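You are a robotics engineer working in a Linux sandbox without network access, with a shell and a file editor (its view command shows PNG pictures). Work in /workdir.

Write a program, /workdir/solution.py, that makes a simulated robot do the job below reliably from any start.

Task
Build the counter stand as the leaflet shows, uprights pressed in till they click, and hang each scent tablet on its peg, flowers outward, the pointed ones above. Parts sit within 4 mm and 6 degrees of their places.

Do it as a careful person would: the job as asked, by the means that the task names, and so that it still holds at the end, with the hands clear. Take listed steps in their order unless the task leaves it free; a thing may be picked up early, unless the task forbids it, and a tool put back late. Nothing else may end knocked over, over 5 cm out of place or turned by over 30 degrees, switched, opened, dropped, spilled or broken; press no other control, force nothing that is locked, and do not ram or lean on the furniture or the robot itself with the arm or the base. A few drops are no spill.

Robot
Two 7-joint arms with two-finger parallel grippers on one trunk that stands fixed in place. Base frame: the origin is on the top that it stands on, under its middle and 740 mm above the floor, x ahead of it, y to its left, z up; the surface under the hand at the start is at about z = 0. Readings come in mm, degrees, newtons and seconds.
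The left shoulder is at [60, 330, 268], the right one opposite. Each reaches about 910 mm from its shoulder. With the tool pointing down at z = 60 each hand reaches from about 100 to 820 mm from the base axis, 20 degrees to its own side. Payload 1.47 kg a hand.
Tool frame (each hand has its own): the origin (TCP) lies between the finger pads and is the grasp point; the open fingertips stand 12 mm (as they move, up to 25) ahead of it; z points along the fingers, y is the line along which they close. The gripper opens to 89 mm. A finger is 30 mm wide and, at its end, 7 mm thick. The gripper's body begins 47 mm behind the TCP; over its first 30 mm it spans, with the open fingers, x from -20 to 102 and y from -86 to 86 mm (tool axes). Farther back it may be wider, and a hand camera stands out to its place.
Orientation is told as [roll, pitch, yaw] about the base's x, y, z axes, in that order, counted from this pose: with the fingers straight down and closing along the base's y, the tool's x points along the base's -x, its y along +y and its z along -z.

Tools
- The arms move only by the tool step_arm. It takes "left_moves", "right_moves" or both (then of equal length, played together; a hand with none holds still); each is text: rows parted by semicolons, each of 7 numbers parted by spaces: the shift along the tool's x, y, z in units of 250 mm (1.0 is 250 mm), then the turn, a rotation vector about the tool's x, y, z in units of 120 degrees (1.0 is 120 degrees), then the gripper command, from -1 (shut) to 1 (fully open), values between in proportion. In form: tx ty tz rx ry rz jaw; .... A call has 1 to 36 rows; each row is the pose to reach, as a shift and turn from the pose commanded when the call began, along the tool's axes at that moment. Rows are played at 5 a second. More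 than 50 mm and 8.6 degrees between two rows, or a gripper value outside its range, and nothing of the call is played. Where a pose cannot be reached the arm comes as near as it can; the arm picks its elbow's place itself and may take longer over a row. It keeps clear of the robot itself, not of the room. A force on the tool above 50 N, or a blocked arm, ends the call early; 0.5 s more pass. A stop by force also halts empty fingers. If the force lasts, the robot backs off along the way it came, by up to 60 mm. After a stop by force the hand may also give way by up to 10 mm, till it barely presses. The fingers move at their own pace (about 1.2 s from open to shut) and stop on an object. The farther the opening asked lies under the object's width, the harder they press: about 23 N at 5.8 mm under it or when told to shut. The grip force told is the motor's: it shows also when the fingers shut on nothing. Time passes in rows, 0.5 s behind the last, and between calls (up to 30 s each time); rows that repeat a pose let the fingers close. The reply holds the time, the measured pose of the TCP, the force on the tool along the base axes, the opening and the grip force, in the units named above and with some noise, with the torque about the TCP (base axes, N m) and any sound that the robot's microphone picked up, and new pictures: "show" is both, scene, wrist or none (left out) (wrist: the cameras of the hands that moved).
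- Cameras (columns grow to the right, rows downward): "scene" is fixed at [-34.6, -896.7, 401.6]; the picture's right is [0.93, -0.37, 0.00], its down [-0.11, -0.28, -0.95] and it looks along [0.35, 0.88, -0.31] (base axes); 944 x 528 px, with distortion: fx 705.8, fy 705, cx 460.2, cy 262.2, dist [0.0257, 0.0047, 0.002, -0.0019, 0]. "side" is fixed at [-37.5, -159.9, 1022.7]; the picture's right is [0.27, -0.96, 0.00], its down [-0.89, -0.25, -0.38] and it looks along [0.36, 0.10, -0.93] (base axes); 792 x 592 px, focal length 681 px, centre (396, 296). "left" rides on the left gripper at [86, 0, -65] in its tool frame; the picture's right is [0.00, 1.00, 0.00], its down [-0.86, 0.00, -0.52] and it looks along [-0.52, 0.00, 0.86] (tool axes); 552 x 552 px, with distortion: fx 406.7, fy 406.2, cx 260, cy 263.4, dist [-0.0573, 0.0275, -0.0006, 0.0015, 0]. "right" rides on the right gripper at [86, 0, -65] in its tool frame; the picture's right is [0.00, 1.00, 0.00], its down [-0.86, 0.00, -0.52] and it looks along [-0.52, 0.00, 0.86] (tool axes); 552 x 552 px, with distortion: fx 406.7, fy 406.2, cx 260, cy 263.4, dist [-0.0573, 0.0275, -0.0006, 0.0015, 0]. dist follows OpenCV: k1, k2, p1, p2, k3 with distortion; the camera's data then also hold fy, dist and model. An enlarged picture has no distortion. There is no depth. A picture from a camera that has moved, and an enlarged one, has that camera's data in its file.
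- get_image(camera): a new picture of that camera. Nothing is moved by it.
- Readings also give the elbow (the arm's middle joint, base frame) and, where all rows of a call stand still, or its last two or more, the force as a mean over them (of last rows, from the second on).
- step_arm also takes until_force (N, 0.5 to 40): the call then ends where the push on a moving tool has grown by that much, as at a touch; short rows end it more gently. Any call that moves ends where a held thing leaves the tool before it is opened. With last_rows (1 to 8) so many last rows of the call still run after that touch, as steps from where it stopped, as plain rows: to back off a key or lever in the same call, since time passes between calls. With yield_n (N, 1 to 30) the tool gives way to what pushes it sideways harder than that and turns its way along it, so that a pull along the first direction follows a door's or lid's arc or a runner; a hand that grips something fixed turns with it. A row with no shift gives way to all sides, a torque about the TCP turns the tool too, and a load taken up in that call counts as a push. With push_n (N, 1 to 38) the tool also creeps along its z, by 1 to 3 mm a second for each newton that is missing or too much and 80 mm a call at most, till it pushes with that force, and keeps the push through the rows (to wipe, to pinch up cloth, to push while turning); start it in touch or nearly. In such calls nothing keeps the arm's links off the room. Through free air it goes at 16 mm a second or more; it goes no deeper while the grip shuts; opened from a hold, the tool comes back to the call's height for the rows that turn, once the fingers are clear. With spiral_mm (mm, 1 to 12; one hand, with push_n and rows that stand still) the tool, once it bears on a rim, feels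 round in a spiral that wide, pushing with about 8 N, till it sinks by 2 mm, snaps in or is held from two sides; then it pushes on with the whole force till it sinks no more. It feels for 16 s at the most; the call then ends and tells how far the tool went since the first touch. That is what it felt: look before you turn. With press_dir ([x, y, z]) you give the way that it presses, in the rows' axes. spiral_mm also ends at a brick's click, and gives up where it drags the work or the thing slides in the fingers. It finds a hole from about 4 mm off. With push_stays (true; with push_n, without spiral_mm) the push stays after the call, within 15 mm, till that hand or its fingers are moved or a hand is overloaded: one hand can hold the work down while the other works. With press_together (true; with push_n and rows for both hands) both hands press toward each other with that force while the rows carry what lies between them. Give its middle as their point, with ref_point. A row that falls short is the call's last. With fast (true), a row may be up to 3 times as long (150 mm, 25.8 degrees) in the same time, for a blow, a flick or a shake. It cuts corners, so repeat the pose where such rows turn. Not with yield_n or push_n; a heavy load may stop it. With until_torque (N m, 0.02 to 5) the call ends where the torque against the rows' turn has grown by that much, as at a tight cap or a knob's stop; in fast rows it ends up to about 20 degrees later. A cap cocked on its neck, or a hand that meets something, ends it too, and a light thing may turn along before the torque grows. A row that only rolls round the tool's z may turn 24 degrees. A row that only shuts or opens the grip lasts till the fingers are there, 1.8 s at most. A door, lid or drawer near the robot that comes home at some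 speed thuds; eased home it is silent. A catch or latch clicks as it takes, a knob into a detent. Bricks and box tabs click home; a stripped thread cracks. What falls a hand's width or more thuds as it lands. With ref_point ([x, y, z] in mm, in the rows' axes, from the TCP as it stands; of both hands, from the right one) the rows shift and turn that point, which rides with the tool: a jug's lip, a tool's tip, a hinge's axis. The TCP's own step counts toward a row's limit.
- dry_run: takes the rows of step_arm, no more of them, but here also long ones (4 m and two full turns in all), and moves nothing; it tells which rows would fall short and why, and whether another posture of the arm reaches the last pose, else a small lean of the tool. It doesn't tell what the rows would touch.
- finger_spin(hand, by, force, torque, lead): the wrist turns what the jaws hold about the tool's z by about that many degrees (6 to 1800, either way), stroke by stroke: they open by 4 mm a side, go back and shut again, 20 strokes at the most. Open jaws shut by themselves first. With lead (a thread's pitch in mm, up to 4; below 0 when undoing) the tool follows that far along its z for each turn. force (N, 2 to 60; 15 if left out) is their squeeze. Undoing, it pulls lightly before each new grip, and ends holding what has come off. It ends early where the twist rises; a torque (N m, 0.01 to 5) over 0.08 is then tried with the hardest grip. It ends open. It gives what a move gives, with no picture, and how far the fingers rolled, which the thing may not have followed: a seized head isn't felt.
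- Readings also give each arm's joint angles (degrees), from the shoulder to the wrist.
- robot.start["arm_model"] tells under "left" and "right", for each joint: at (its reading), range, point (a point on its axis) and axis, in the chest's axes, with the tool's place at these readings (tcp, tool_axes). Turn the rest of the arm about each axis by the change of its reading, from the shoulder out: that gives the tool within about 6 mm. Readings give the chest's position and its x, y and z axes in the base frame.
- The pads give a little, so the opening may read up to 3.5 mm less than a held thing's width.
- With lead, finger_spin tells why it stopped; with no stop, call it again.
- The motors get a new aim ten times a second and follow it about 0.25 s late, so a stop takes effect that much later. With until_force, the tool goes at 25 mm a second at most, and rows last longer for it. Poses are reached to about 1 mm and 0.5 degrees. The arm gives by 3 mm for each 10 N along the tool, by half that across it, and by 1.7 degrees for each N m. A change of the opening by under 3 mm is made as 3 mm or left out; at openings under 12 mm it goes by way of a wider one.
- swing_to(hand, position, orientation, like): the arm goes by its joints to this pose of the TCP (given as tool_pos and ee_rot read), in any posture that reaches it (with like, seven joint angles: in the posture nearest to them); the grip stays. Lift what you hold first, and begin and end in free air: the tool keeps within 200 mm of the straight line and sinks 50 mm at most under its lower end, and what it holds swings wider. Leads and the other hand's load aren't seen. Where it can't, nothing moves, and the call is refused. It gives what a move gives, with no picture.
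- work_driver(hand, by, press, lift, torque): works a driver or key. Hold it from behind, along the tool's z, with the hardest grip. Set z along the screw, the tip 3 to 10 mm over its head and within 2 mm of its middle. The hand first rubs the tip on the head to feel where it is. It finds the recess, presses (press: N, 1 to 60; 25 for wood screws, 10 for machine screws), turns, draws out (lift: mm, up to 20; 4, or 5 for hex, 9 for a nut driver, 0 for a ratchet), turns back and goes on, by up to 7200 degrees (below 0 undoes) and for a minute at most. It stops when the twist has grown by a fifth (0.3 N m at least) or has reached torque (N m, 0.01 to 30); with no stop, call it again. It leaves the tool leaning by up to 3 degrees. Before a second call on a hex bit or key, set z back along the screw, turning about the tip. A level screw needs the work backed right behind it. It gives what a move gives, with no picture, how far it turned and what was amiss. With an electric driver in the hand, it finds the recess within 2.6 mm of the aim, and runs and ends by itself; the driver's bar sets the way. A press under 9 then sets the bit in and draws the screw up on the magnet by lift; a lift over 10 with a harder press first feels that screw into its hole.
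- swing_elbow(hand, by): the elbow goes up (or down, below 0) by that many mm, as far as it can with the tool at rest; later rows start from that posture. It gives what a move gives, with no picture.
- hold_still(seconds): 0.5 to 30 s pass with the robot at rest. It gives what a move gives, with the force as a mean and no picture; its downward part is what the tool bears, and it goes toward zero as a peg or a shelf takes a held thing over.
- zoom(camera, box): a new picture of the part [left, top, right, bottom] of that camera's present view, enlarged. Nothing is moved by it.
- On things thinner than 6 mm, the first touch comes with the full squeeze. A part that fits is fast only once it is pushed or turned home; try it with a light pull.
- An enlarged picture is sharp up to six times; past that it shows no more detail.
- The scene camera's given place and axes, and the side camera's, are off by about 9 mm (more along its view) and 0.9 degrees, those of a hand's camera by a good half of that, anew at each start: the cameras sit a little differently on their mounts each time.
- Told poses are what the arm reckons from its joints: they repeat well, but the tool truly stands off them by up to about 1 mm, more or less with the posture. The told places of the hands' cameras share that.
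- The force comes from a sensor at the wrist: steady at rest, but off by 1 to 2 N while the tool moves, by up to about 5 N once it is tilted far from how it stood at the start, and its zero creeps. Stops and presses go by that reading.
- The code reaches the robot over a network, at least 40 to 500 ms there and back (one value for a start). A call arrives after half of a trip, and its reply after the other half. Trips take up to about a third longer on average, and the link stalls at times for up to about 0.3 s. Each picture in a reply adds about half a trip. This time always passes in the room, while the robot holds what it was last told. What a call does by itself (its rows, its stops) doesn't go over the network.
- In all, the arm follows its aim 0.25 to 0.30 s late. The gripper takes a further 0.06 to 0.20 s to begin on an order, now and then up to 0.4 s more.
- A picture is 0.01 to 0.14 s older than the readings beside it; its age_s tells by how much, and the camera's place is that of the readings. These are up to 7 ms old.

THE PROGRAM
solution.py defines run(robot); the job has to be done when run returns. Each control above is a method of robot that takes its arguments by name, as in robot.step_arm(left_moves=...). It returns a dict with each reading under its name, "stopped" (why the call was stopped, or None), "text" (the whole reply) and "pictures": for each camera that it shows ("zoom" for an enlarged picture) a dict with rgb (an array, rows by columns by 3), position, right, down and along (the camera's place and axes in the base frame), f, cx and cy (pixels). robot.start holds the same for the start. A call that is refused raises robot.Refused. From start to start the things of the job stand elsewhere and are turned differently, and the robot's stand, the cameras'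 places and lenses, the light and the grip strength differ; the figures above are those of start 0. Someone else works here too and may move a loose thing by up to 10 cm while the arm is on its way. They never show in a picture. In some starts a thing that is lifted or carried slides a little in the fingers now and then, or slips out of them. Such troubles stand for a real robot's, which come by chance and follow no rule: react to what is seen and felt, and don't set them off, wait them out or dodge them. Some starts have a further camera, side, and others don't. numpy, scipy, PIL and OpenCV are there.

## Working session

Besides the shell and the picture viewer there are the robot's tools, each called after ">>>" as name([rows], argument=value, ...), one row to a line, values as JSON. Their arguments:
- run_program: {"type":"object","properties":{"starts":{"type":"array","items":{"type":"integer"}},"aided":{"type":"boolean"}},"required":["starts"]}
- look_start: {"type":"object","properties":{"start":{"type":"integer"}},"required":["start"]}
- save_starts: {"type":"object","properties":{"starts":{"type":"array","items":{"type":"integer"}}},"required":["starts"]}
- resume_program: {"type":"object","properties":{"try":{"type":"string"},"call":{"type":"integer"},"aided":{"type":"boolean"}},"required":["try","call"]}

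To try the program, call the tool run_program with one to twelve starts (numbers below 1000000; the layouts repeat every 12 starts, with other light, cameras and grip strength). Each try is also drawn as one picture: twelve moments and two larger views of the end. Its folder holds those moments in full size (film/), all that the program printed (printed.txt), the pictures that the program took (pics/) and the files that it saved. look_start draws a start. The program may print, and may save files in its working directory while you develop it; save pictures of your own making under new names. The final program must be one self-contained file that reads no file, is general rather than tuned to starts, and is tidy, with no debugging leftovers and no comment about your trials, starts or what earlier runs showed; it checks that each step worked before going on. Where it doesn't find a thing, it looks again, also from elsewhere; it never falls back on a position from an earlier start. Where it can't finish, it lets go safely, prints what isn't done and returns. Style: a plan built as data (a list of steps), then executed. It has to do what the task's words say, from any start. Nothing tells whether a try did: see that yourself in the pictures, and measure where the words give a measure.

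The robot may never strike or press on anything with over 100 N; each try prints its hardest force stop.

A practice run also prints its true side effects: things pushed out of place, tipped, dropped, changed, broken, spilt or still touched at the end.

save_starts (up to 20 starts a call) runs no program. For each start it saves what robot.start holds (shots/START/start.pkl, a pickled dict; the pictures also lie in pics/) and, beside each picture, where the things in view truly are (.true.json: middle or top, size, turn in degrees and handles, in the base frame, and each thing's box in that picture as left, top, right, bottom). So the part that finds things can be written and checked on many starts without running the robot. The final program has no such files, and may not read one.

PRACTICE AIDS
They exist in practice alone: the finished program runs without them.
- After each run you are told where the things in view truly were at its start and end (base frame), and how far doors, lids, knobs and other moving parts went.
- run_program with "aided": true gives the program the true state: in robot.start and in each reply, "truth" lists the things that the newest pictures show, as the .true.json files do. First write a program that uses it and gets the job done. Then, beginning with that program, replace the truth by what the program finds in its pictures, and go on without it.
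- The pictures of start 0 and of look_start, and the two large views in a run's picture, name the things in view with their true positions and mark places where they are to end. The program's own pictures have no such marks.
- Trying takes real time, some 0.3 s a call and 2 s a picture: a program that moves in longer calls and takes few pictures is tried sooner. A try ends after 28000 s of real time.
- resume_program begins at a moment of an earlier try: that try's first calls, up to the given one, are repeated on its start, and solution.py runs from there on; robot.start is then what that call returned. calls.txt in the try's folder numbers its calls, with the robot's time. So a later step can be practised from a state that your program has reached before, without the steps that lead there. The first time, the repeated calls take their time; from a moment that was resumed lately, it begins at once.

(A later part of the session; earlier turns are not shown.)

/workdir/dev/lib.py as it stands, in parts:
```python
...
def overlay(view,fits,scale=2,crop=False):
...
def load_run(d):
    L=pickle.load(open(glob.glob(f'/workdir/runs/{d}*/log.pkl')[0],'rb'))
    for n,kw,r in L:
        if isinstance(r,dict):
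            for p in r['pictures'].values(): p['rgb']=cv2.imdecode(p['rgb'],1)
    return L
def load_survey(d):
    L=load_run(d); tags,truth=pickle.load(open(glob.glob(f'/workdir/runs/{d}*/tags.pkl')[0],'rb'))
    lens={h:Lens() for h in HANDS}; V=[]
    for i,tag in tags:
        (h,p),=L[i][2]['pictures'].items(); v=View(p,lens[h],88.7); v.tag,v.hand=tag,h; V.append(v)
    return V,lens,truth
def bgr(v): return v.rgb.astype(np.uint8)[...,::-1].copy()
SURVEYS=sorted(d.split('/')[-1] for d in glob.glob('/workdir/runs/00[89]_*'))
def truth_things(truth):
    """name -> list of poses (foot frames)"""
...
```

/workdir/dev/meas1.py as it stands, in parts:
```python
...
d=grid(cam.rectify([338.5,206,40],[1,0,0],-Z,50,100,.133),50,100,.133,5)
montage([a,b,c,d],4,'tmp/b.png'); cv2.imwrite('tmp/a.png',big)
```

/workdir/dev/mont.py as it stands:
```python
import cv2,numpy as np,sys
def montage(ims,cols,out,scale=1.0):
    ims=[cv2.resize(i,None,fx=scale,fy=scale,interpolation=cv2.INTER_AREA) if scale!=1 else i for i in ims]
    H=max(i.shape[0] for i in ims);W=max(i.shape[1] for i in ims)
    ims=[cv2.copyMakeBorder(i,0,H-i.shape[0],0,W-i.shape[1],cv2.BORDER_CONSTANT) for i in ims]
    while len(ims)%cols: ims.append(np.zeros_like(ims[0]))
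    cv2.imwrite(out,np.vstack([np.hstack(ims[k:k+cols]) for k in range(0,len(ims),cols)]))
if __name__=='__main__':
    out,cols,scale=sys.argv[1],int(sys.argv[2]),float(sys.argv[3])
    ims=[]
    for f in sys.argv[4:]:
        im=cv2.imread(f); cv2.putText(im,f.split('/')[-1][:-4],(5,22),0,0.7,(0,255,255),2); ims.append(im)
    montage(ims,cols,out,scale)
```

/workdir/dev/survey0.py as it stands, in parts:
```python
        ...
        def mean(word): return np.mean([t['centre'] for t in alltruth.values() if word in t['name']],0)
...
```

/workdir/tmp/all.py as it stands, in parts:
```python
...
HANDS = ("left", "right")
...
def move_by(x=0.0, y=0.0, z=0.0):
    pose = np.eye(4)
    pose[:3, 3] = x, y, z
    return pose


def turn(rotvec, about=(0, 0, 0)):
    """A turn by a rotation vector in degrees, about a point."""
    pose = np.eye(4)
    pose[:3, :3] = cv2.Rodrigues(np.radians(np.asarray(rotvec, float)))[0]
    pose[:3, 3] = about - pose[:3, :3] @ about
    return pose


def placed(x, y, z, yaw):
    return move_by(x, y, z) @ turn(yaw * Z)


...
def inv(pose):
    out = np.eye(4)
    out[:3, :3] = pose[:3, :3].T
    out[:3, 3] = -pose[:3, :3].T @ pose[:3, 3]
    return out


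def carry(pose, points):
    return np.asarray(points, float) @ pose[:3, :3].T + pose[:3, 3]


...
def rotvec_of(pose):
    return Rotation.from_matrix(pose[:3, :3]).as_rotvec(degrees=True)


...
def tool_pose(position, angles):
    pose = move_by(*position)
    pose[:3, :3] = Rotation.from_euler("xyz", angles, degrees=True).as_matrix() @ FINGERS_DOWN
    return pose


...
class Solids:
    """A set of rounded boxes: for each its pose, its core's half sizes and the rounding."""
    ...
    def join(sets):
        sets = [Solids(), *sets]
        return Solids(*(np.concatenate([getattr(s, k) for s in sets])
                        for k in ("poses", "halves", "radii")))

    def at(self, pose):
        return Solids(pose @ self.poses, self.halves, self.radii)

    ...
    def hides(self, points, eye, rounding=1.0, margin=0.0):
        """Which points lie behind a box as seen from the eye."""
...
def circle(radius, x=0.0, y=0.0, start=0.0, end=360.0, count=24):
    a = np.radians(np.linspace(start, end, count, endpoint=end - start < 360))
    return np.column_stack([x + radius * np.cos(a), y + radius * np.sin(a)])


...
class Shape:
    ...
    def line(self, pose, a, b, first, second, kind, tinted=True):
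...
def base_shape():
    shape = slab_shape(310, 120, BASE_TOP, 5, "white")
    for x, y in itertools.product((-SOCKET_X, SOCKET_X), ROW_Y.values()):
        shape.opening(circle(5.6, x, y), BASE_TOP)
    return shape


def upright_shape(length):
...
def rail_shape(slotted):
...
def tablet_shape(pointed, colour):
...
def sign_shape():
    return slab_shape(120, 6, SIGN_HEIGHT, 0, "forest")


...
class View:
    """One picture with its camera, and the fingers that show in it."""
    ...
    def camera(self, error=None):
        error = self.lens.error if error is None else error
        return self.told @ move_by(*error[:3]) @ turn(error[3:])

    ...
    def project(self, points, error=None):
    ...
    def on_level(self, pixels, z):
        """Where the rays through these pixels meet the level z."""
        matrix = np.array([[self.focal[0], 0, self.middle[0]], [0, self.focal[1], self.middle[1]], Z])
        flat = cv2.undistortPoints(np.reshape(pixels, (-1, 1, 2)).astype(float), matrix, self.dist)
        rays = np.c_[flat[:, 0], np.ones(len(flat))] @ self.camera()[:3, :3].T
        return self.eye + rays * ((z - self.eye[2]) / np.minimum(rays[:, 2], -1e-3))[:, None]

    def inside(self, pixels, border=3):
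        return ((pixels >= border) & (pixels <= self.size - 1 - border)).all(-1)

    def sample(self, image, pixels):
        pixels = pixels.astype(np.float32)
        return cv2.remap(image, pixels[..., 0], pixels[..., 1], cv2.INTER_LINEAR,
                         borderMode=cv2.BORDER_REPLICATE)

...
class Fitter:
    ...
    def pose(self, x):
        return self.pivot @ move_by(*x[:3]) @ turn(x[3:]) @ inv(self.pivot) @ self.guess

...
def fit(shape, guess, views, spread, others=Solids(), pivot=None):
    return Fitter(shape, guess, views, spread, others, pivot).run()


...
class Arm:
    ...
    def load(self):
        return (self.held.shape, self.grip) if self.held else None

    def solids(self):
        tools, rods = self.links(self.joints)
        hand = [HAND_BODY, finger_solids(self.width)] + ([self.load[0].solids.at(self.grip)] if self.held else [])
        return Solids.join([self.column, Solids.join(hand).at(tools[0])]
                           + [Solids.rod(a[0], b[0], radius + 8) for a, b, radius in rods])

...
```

```bash
cd /workdir; cat > dev/t5.py <<'E'
from lib import *
B=base_shape(); E=pickle.load(open('tmp/lenses.pkl','rb'))
for d in SURVEYS:
    V,lens,truth=load_survey(d); T=truth_things(truth); g=T['marble stand base'][0]
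    others=Solids.join([upright_shape(198 if 'tall' in n else 114).solids.at(p) for n in T if 'upright' in n for p in T[n]])
    for h in HANDS:
        lens[h].error=E[d,h]
        vs=[v for v in V if v.hand==h and v.tag in('calib','survey')]
        M=[m for v in vs for f in [fit(B,g,[v],(3,3,3,.3,.3,1),others)] if f.score>.6 for m in f.matches]
        def res(x,free):
            x=x*free
            moved=move_by(*x[6:9])@turn(x[9]*Z,g[:3,3])@g
            out=[x[:3]/6,x[3:6]/.5,[x[8]/.5],x[10:]/(3,3,3,1,1)]
            for e,off,clear in M:
                px=e.view.project(carry(moved,e.local),x[:6]); px=(px-e.view.middle)*(1+x[10]/100)+e.view.middle+x[11:13]
                r2=(((px-e.view.middle)/407)**2).sum(1); px=px+(px-e.view.middle)*r2[:,None]*x[14]/100
                out.append((np.einsum('ij,ij->i',px-e.pixels,e.normals)-off+x[13]*e.tinted)*clear*e.outline/.7)
            return np.concatenate(out)
        s=d[9:]+h[0]
        for free in([0,0,0,0,0],[1,0,0,0,0],[1,1,1,0,0],[1,1,1,1,1]):
            free=np.r_[np.ones(10),free]
            r=least_squares(res,np.r_[E[d,h],np.zeros(9)],args=(free,),loss='cauchy'); s+=' %4.0f'%r.cost
            if free.sum()==11: s+=' (f %.2f cz %.1f)'%(r.x[10],r.x[2])
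        print(s,r.x[:6],r.x[6:10],r.x[10:])
E
python3 dev/t5.py
```

```text
15l  432  426 (f 0.44 cz -4.5)  407  391 [ 5.89 -1.93 -5.59 -0.53 -0.7  -0.13] [0.73 1.46 0.82 0.16] [ 0.69 -3.78  1.42 -0.16  0.9 ]
15r  376  368 (f 0.42 cz 3.9)  358  314 [ 0.38  3.01  4.6  -0.46 -0.24  0.26] [-1.08  1.23  0.67  0.2 ] [ 0.26 -1.63  0.8  -0.3   0.13]
12l  356  349 (f -0.30 cz 12.7)  341  321 [-0.39  2.34 13.2  -0.45  0.15 -0.  ] [ 0.47  0.66 -0.21 -0.24] [-0.39 -1.48 -0.21 -0.17  0.68]
12r  412  412 (f 0.01 cz -0.3)  411  386 [-5.75  3.55  0.   -0.38  0.01 -0.17] [-0.27  0.17  0.36 -0.28] [-0.    0.28  1.06 -0.26 -0.07]
13l  330  324 (f 0.27 cz 2.0)  320  320 [-4.    3.57  2.01 -0.36  0.03  0.52] [ 0.38  0.12 -0.13 -0.32] [ 0.3  -0.98  0.14 -0.   -0.04]
13r  261  242 (f 0.54 cz -8.7)  233  230 [ 2.68 -3.22 -8.65 -0.09  0.36  0.57] [-0.13 -0.76 -0.32 -0.32] [ 0.45 -0.85  1.06  0.08 -0.11]
14l  466  466 (f -0.05 cz 6.8)  443  432 [-1.23  1.41  7.3  -0.35  0.33 -0.12] [ 0.74 -0.88  1.11 -0.08] [-0.02 -2.31 -1.44 -0.13  0.43]
14r  337  335 (f -0.18 cz 1.7)  333  316 [-1.67  3.84  2.16  0.09 -0.07  0.15] [ 0.61  0.31 -0.49 -0.01] [-0.23 -0.71 -0.03 -0.24  0.04]
16l  347  330 (f 0.53 cz 5.9)  323  317 [ 0.16  2.89  5.73 -0.78  0.02 -0.54] [-1.12 -2.07  0.1  -0.29] [ 0.62 -0.31  2.04 -0.11 -0.13]
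16r 1077 1077 (f 0.01 cz -6.6) 1027  999 [ 7.17 -6.21 -5.27 -0.45  0.6  -0.46] [ 0.32  1.13 -0.68 -0.18] [-0.28  7.97 -2.78  0.37  0.79]
17l  432  430 (f -0.19 cz -6.3)  427  422 [ 4.72  4.28 -6.13 -0.01 -0.08  0.04] [0.26 0.61 1.28 0.04] [-0.18 -0.91 -0.42 -0.11  0.27]
17r  481  473 (f 0.36 cz -14.4)  470  444 [ -2.41   0.94 -14.14  -0.52  -0.35  -0.17] [-0.65  0.01  0.78  0.25] [ 0.7  -0.28  1.48 -0.31 -1.5 ]
18l  281  281 (f 0.02 cz 9.5)  268  261 [-4.12 -7.31  9.42 -0.08 -0.06 -0.03] [ 0.63  0.37 -0.03  0.4 ] [ 0.05 -2.29  0.33 -0.08  0.35]
18r  362  362 (f 0.00 cz 2.7)  351  339 [-1.08  1.66  2.36 -0.21  0.23 -0.34] [0.2  0.53 0.18 0.38] [-0.06  0.2   1.31 -0.12  0.17]
19l  322  320 (f -0.16 cz 3.3)  309  308 [-0.98 -1.62  3.33  0.38 -0.29 -0.12] [-0.75  0.51  0.83 -0.24] [-0.16 -0.48 -1.93 -0.05  0.22]
19r  387  373 (f 0.42 cz -6.6)  357  332 [-2.83 -2.88 -6.42 -0.11  0.25 -0.65] [ 0.45  0.91  2.1  -0.15] [ 0.7   1.39 -0.57 -0.25 -0.83]
20l  383  376 (f 0.27 cz -1.8)  373  349 [-1.47 -2.58 -1.19 -0.33  0.33  0.06] [ 0.79 -0.35 -0.2   0.14] [ 0.26 -1.24  1.41 -0.29 -0.11]
20r  396  392 (f 0.27 cz -1.6)  388  374 [ 1.34 -1.12 -1.36 -0.35  0.15  0.64] [0.05 0.11 0.84 0.16] [ 0.26 -1.22  0.42 -0.21 -0.28]
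21l  422  416 (f 0.27 cz 7.1)  409  407 [-1.    3.9   7.01  0.02  0.01 -0.17] [-0.76  0.45  0.2   0.46] [ 0.4  -1.14 -0.11 -0.05 -0.39]
21r  383  358 (f 0.63 cz -11.4)  356  346 [  3.03   0.7  -10.83  -0.28   0.33   0.16] [-0.94 -0.92 -0.12  0.57] [ 0.57 -0.47 -0.58 -0.16 -0.11]
22l  414  410 (f 0.32 cz -16.7)  396  383 [ -3.74  -3.15 -16.52  -0.21  -0.32   0.1 ] [-0.87  0.13  0.93 -0.14] [ 0.38 -2.16  0.71 -0.16 -0.37]
22r  406  396 (f 0.37 cz 9.5)  384  379 [-3.86  0.65  9.9  -0.31 -0.5  -0.56] [ 0.12 -0.27  0.92  0.04] [ 0.07 -1.05  0.14  0.01  0.62]
23l  469  469 (f 0.02 cz -3.6)  468  456 [-0.32  2.15 -3.35 -0.12  0.04 -0.1 ] [ 0.82  1.15  0.34 -0.15] [-0.05  0.11  0.39 -0.17  0.21]
23r  274  268 (f 0.27 cz -6.1)  264  255 [-1.66  2.62 -5.87 -0.    0.02 -0.29] [ 0.15  0.77  1.21 -0.15] [ 0.27 -0.95  1.05 -0.16 -0.23]
```

```bash
cd /workdir; cat > dev/t6.py <<'E'
from lib import *
B=base_shape(); E=pickle.load(open('tmp/lenses.pkl','rb'))
d='009_start16';h='right'
V,lens,truth=load_survey(d); T=truth_things(truth); g=T['marble stand base'][0]
lens[h].error=E[d,h]; ims=[]
for v in V:
    if v.hand==h and v.tag=='calib':
        f=fit(B,g,[v],(4,4,4,.3,.3,1)); print(f.pose[:3,3]-g[:3,3],rotvec_of(f.pose@inv(g)),f.score); ims.append(overlay(v,[f],1))
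montage(ims,3,'tmp/a.png')
L=load_run(d)
for i,(n,kw,r) in enumerate(L):
    if n=='get_image' and kw['camera']==h:
        p=r['pictures'][h]; P=L[i-1][2]; tool=tool_pose(P[h+'_tool_pos'],P[h+'_ee_rot']); v=View(p,lens[h],88)
        print(i,p.get('age_s'),np.array(P[h+'_joint angles']).round(),(inv(tool)@v.tool)[:3,3],rotvec_of(inv(tool)@v.tool),tool[:3,3]-L[i-1][1]['position'])
print(p.keys(), r.keys())
E
python3 dev/t6.py
```

```text
[-3.2   1.09 -0.3 ] [-0.26  0.34  0.3 ] 0.7260655711036613
[0.81 2.28 0.38] [0.07 0.25 0.33] 0.9961754106029534
[ 1.33 -0.12 -3.99] [-0.58 -0.1  -0.05] 0.8057851410863984
[ 2.02  1.15 -2.82] [ 0.08 -0.06 -0.32] 0.8771751953440813
[-0.24  1.04 -1.59] [ 0.34 -0.11  0.47] 1.0
[ 1.69  0.52 -1.4 ] [ 0.21 -0.27 -0.14] 0.8675131509922056
41 0.04 [  56.  -27.  -49.   94.   -8.  126. -150.] [-0.45 -0.29  0.1 ] [0.03 0.   0.2 ] [-0.11  0.1   0.17]
43 0.034 [  55.  -32.  -37.  104.  -18.  105. -161.] [-0.23 -0.74 -0.11] [ 0.01 -0.1   0.12] [ 0.36 -0.3  -0.45]
45 0.021 [  78.  -21.  -28.  103.  -10.   96. -150.] [ 0.05 -0.64  0.21] [0.07 0.04 0.06] [ 1.07 -1.94  0.12]
47 0.044 [  78.  -18.  -36.   98.   16.  108. -112.] [-0.17 -0.2  -0.07] [0.09 0.01 0.08] [-0.12  0.24 -0.8 ]
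49 0.047 [ 60.  -7.  -2. 113.  -5.  74. -80.] [-0.43 -0.22  0.17] [ 0.05 -0.04  0.1 ] [ 0.07 -0.19 -0.32]
51 0.041 [ 58. -34. -22. 140.   2.  50. -33.] [0.43 0.49 0.13] [-0.14 -0.12 -0.  ] [ 0.13 -0.9  -0.03]
54 0.02 [ 60.  18.   1.  98. -13.  68. -64.] [-0.59 -0.25  0.59] [ 0.11 -0.06  0.13] [ 0.46 -0.06  0.3 ]
57 0.027 [ 28. -31.   1. 160.   8.  40. 153.] [ 0.54 -1.21  0.45] [0.17 0.17 0.08] [ 0.21 -0.07 -0.29]
60 0.016 [ 54.   9.   5.  93. -20.  94. 130.] [ 0.82 -0.62  0.56] [-0.01  0.21  0.06] [-0.47 -0.    0.27]
62 0.025 [ 37. -30.  -1. 135.   2.  70. 156.] [ 0.78 -1.01  0.52] [0.03 0.18 0.09] [-0.27 -0.   -0.02]
64 0.027 [-34. -50.  31. 147.  22.  84. 162.] [-0.3  -0.35  0.16] [ 0.1  -0.    0.18] [-0.2  -0.3  -0.04]
66 0.034 [-34. -49.  30. 148.  18.  79. 103.] [ 0.24 -0.65  0.67] [0.09 0.17 0.14] [-0.11  0.   -0.04]
69 0.036 [ -29.  -48.   27.  143.   24.   85. -123.] [-0.11  0.23  0.15] [-0.01 -0.06  0.13] [-0.05 -0.48 -0.05]
dict_keys(['position', 'right', 'down', 'along', 'f', 'cx', 'cy', 'fy', 'dist', 'model', 'age_s', 'rgb']) dict_keys(['stopped', 'text', 'taken', 'truth', 'pictures'])
```

View /workdir/tmp/a.png

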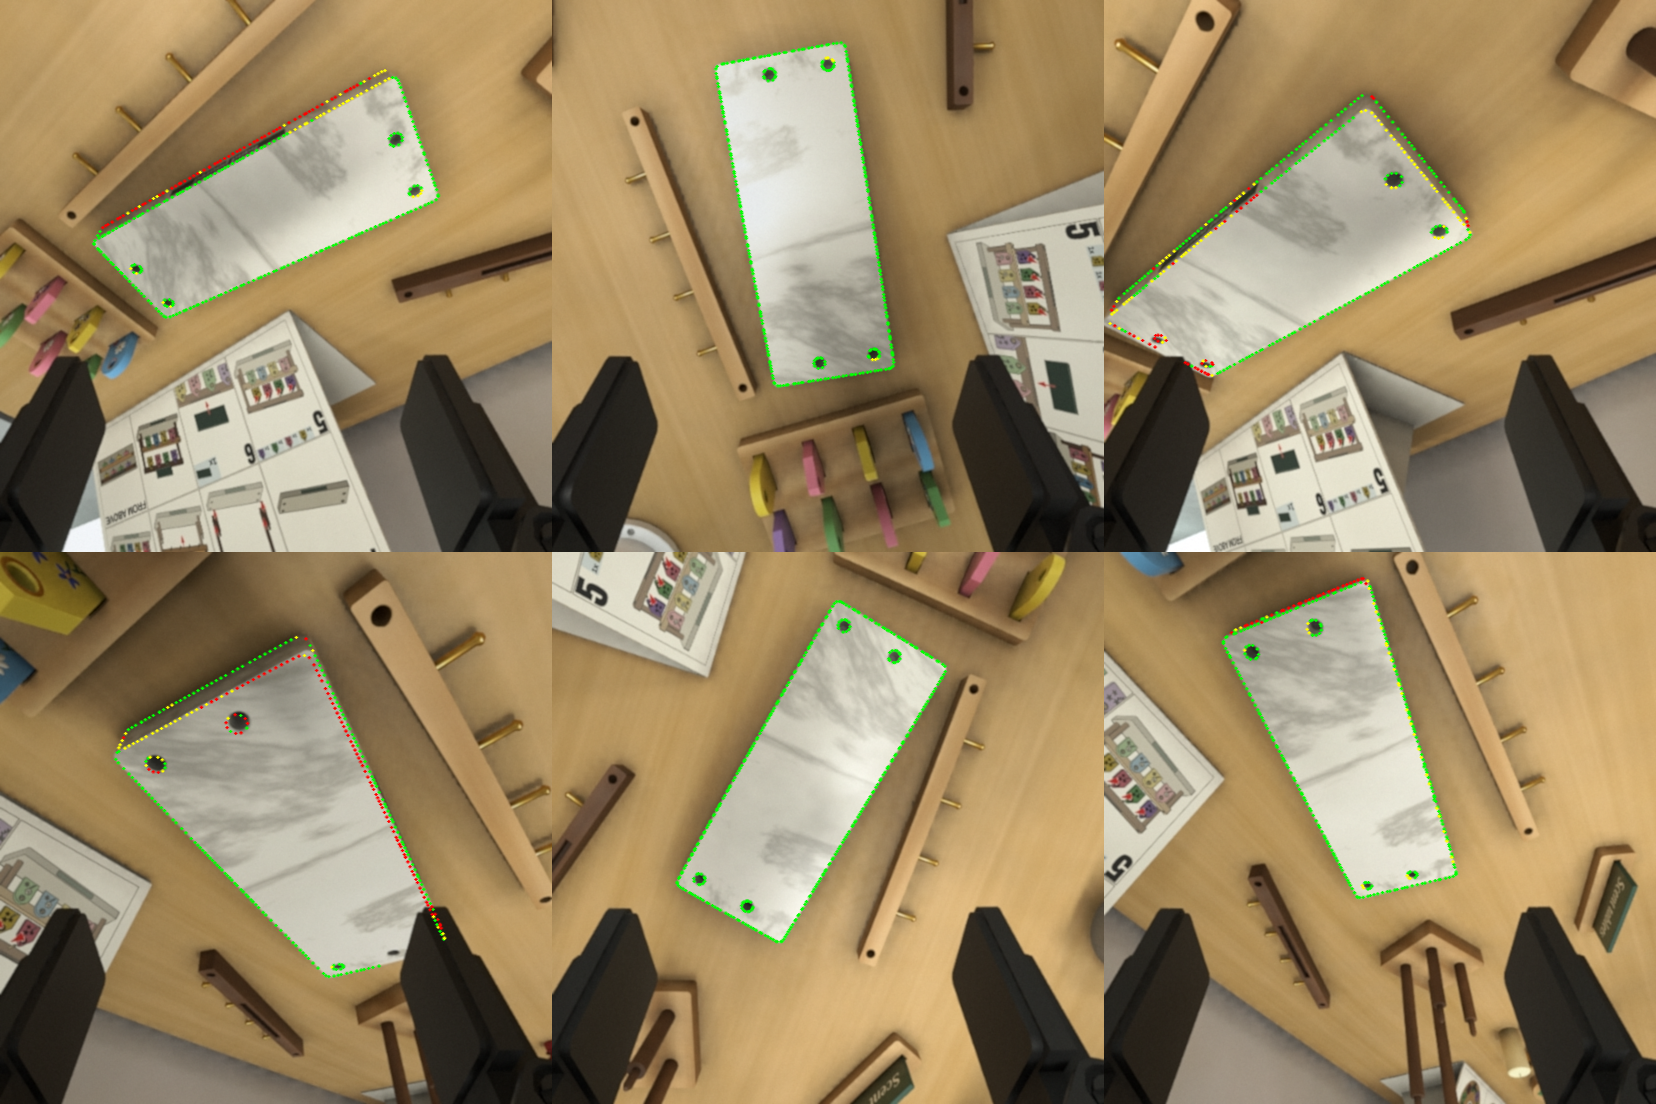

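```bash
cd /workdir; cat >> dev/lib.py <<'E'
RACK=[('yellow',0),('purple',1),('pink',1),('green',0),('yellow',1),('pink',0),('blue',0),('green',1)]
def true_parts(truth):
    T=truth_things(truth); out=[]
    tabs=T['arched scent tablet']+T['pointed scent tablet']; R=inv(tabs[0])
    tabs.sort(key=lambda p:(round((R@p)[1,3]/53),(R@p)[0,3]))
    out+=[(f'{c} {"pointed" if k else "arched"}',tablet_shape(k,c),p) for (c,k),p in zip(RACK,tabs)]
    out+=[('base',base_shape(),T['marble stand base'][0]),('sign',sign_shape(),T['header sign'][0]),('plain',rail_shape(False),T['plain peg rail'][0]),('slotted',rail_shape(True),T['slotted peg rail'][0])]
    out+=[(n,upright_shape(l),p) for n,l in(('short',114),('tall',198)) for p in T[n+' upright']]
    return out
E
cat > dev/t7.py <<'E'
from lib import *
E=pickle.load(open('tmp/lenses.pkl','rb')); S=[]; rng=np.random.default_rng(0)
for d in SURVEYS:
    V,lens,truth=load_survey(d); P=true_parts(truth); line=d[9:]
    for h in HANDS:
        lens[h].error=E[d,h]; vs=[v for v in V if v.hand==h]
        meds=[]
        for v in vs:
            px=v.smooth[:350:4,::4].reshape(-1,3); ok=(px[:,0]-px[:,2]>0.2*px[:,0]); meds.append(np.median(px[ok],0))
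        meds=np.array(meds); table=np.median(meds,0); line+=f' {h[0]} {table.round()} range {meds[:,2].min():.0f}-{meds[:,2].max():.0f}'
        for v,med in zip(vs,meds):
            for n,sh,p in P:
                b=sh.solids; pts=carry(p,carry(b.poses[0] if 'short' not in n and 'tall' not in n else b.poses[1],rng.uniform(-.6,.6,(12,3))*(b.halves[0] if 'short' not in n and 'tall' not in n else b.halves[1])))
                if 'arched' in n or 'pointed' in n: pts=carry(p,rng.uniform((-12,-2,25),(12,2,48),(12,3)))
                oth=Solids.join([s.solids.at(q) for m,s,q in P if q is not p]+[v.fingers])
                pts=pts[~oth.hides(pts,v.eye,margin=3)]
                if not len(pts): continue
                px=v.project(pts); px=px[v.inside(px)]
                if len(px): S+=[(sh.colour or 'plain',d,h,c,table,med) for c in v.sample(v.smooth,px[None])[0]]
            pts=np.c_[rng.uniform(120,420,30),rng.uniform(-450,450,30),np.zeros(30)]
            pts=pts[~Solids.join([s.solids.at(q) for m,s,q in P]+[v.fingers]).hides(pts,v.eye,margin=15)]; px=v.project(pts); px=px[v.inside(px)]
            if len(px): S+=[('table',d,h,c,table,med) for c in v.sample(v.smooth,px[None])[0]]
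    print(line)
pickle.dump(S,open('tmp/colours.pkl','wb'))
im=np.full((800,1600,3),255,np.uint8)
col=dict(yellow=(0,200,220),purple=(200,0,140),pink=(160,100,255),green=(0,170,0),blue=(255,100,0),white=(150,150,150),forest=(60,60,0),brown=(0,40,110),plain=(0,0,255),table=(0,0,0))
for k in rng.permutation(len(S)):
    n,d,h,c,t,med=S[k]; l=np.log((c+4)/(med+4)); a,b,L=l[0]-l[1],l[1]-l[2],l.mean()
    cv2.circle(im,(int(400+a*400),int(400-b*300)),1,col[n],-1); cv2.circle(im,(int(1200+b*300),int(250-L*300)),1,col[n],-1)
for x in np.arange(-1,1.01,.2):
    cv2.putText(im,'%.1f'%x,(int(390+x*400),790),0,.4,0); cv2.putText(im,'%.1f'%x,(0,int(400-x*300)),0,.4,0); cv2.putText(im,'%.1f'%x,(int(1190+x*300),790),0,.4,0); cv2.putText(im,'%.1f'%(x-.4),(820,int(250-(x-.4)*300)),0,.4,0)
cv2.imwrite('tmp/a.png',im)
E
python3 dev/t7.py
```

```text
15 l [252. 204. 136.] range 119-156 r [151. 122.  80.] range 72-85
12 l [147. 118.  78.] range 69-94 r [144. 116.  80.] range 72-91
13 l [193. 151.  98.] range 86-107 r [164. 127.  83.] range 75-93
14 l [163. 132.  88.] range 75-94 r [158. 122.  79.] range 72-95
16 l [191. 157. 100.] range 78-129 r [168. 138.  90.] range 75-107
17 l [149. 125.  84.] range 72-96 r [161. 123.  81.] range 72-91
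18 l [150. 118.  74.] range 64-82 r [150. 120.  77.] range 68-87
19 l [179. 151. 107.] range 97-115 r [163. 135.  95.] range 88-113
20 l [189. 156. 106.] range 88-121 r [154. 126.  86.] range 79-100
21 l [186. 150. 102.] range 90-122 r [169. 130.  85.] range 78-98
22 l [181. 145.  96.] range 78-109 r [162. 126.  80.] range 74-91
23 l [172. 140.  91.] range 82-106 r [173. 152. 106.] range 88-117
```

View /workdir/tmp/a.png

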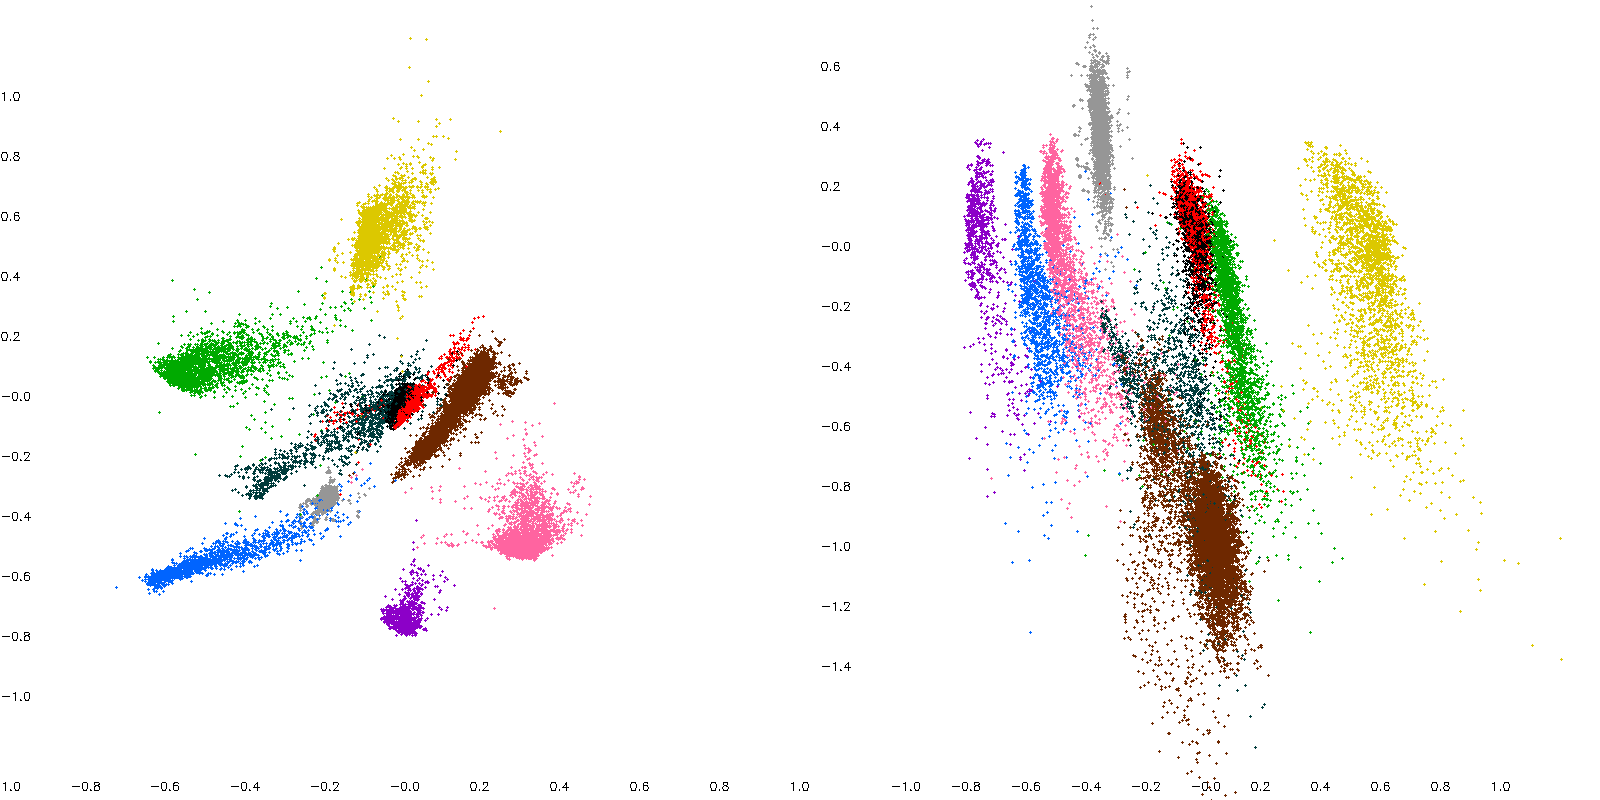

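```bash
cd /workdir; cat > dev/t8.py <<'E'
from lib import *
E=pickle.load(open('tmp/lenses.pkl','rb')); ims=[]
for d in SURVEYS:
    V,lens,truth=load_survey(d)
    for h in HANDS: lens[h].error=E[d,h]
    g=np.dstack([*np.meshgrid(np.arange(850,-50,-3.),np.arange(700,-700,-3.),indexing='ij')]); P=np.dstack([g,np.zeros(g.shape[:2])])
    st=[]
    for v in V:
        if v.tag not in('survey','calib'): continue
        px=v.project(P); ok=v.inside(px)&~((px[...,1]>350)&(abs(px[...,0]-260)>130))&(carry(inv(v.camera()),P)[...,2]>50)
        im=v.sample(v.smooth,px)*150/np.median(v.smooth[:350,:,0]); im[~ok]=np.nan; st.append(im)
    im=np.nan_to_num(np.nanmedian(st,0)).clip(0,255).astype(np.uint8)[...,::-1].copy()
    for x in (600,700): cv2.line(im,(0,int((850-x)/3)),(466,int((850-x)/3)),(255,255,0),1)
    cv2.putText(im,d[9:],(5,290),0,.7,(0,255,255),2); ims.append(im)
montage(ims,4,'tmp/a.png')
V,lens,truth=load_survey('008'); montage([bgr(V[15]),bgr(V[16]),bgr(V[18])],3,'tmp/b.png')
E
python3 dev/t8.py 2>/dev/null
```

```text
(no output)
```

View /workdir/tmp/a.png

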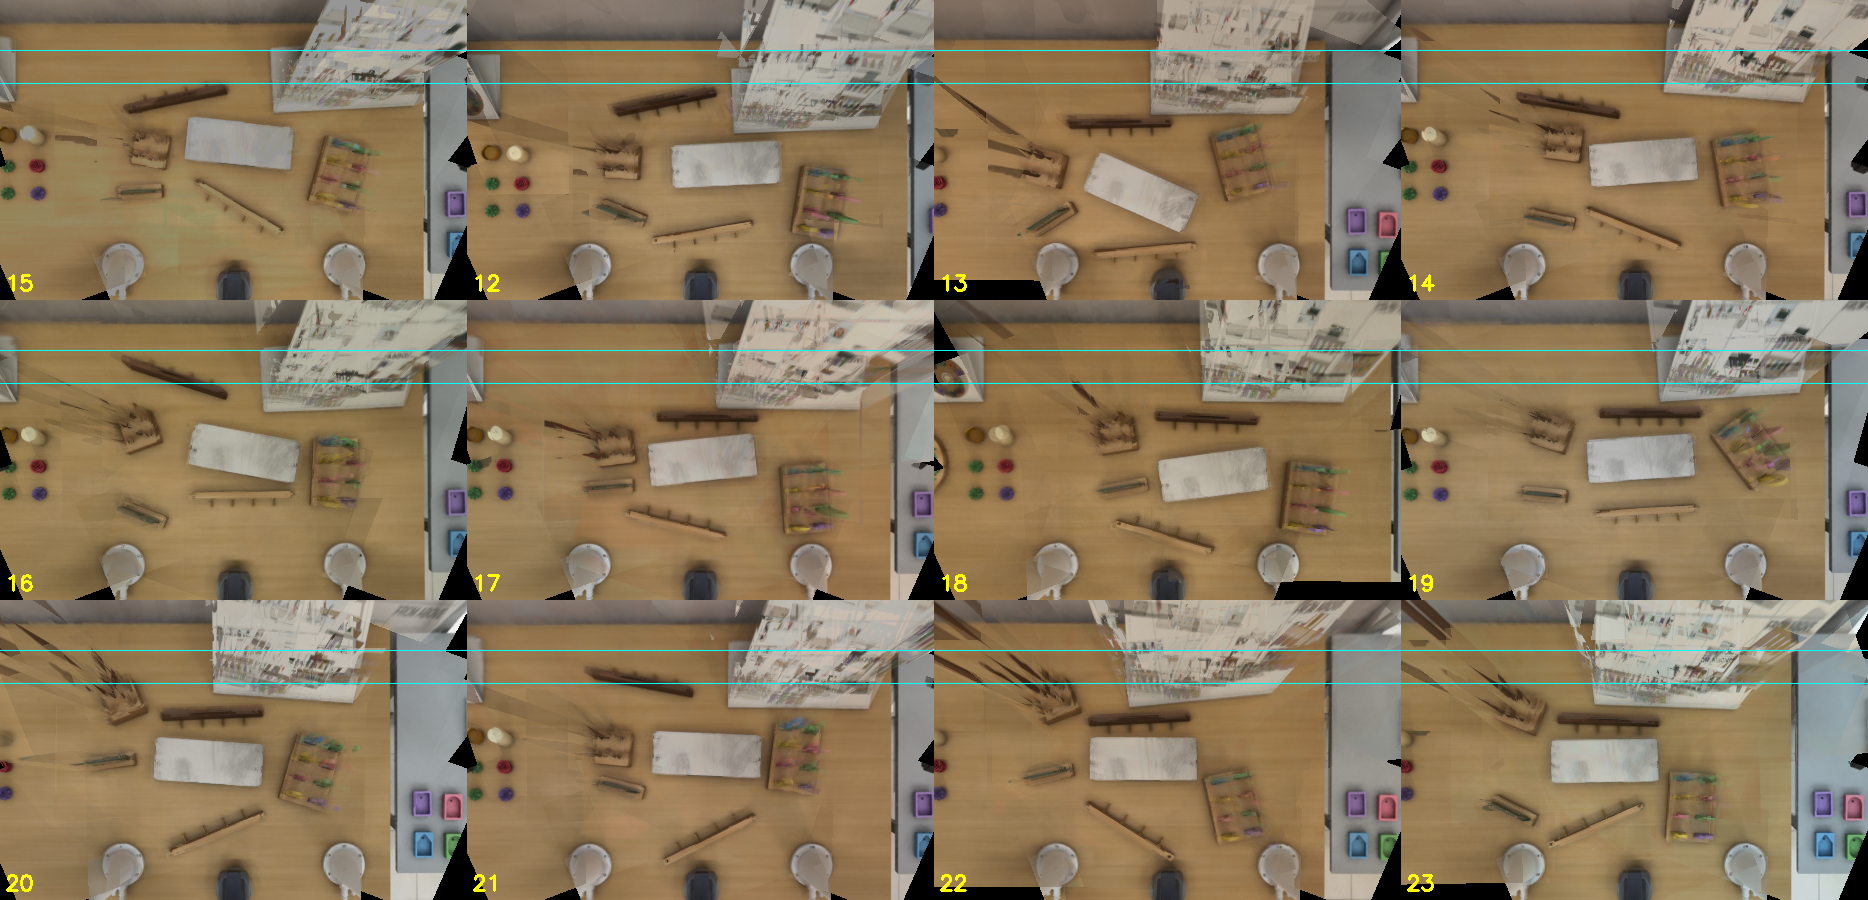

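View /workdir/tmp/b.png

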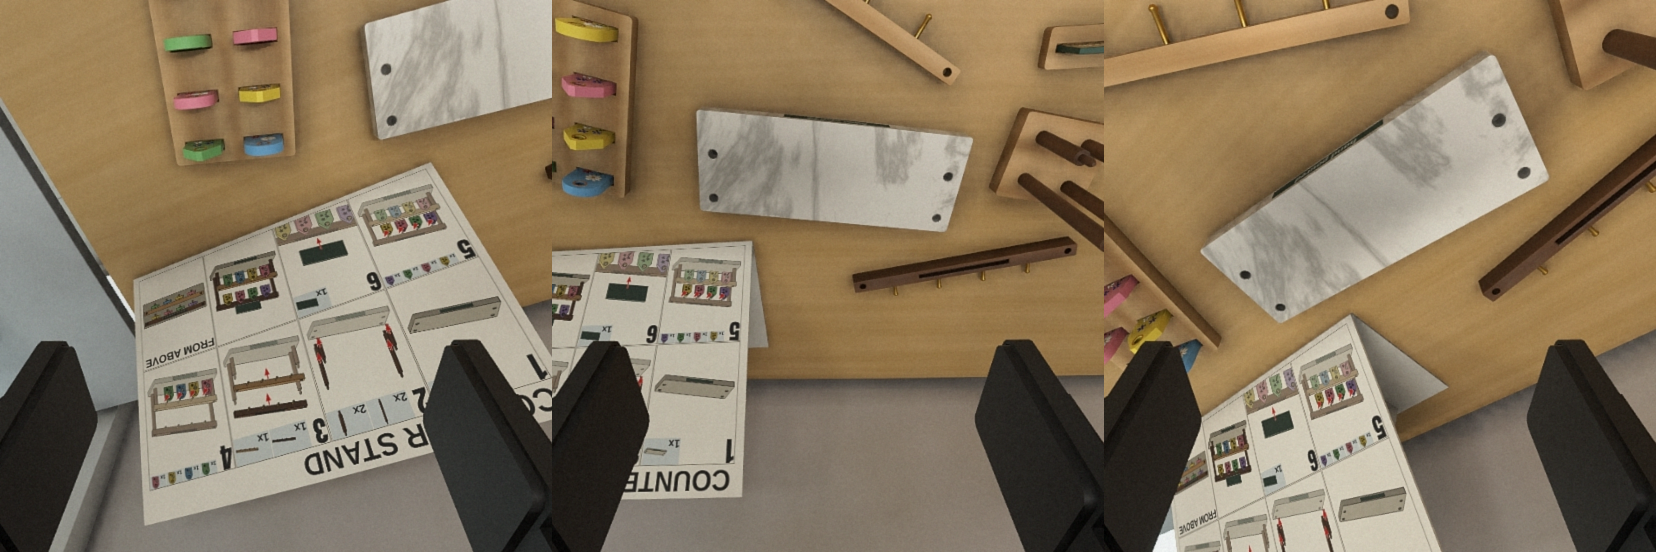

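```bash
cd /workdir; cat > dev/t9.py <<'E'
from lib import *
E=pickle.load(open('tmp/lenses.pkl','rb')); d='008_start15'
V,lens,truth=load_survey(d)
for h in HANDS: lens[h].error=E[d,h]
obs=[(15,(431,163),(-1,0)),(15,(133,278),(1,0)),(15,(145,524),(1,1)),(16,(200,241),(-1,0)),(16,(190,497),(-1,1)),(18,(248,314),(-1,0))]
def res(x):
    P=placed(x[0],x[1],x[6],x[2])@turn(-x[3]*X)
    return np.concatenate([V[i].project(carry(P,(a*x[4]/2,0,b*x[5])))-px for i,px,(a,b) in obs])
r=least_squares(res,[500,-300,-90,35,420,297,0]); print(r.x,r.fun, V[16].on_level([215,346],0))
E
python3 dev/t9.py
```

```text
[ 520.55 -326.18  -87.41   30.6   419.25  300.75    5.79] [-0.31  0.41  0.06 -0.07 -0.07  0.    1.01  0.31  0.2   0.01 -0.89  0.02] [[ 704.52 -109.59    0.  ]]
```

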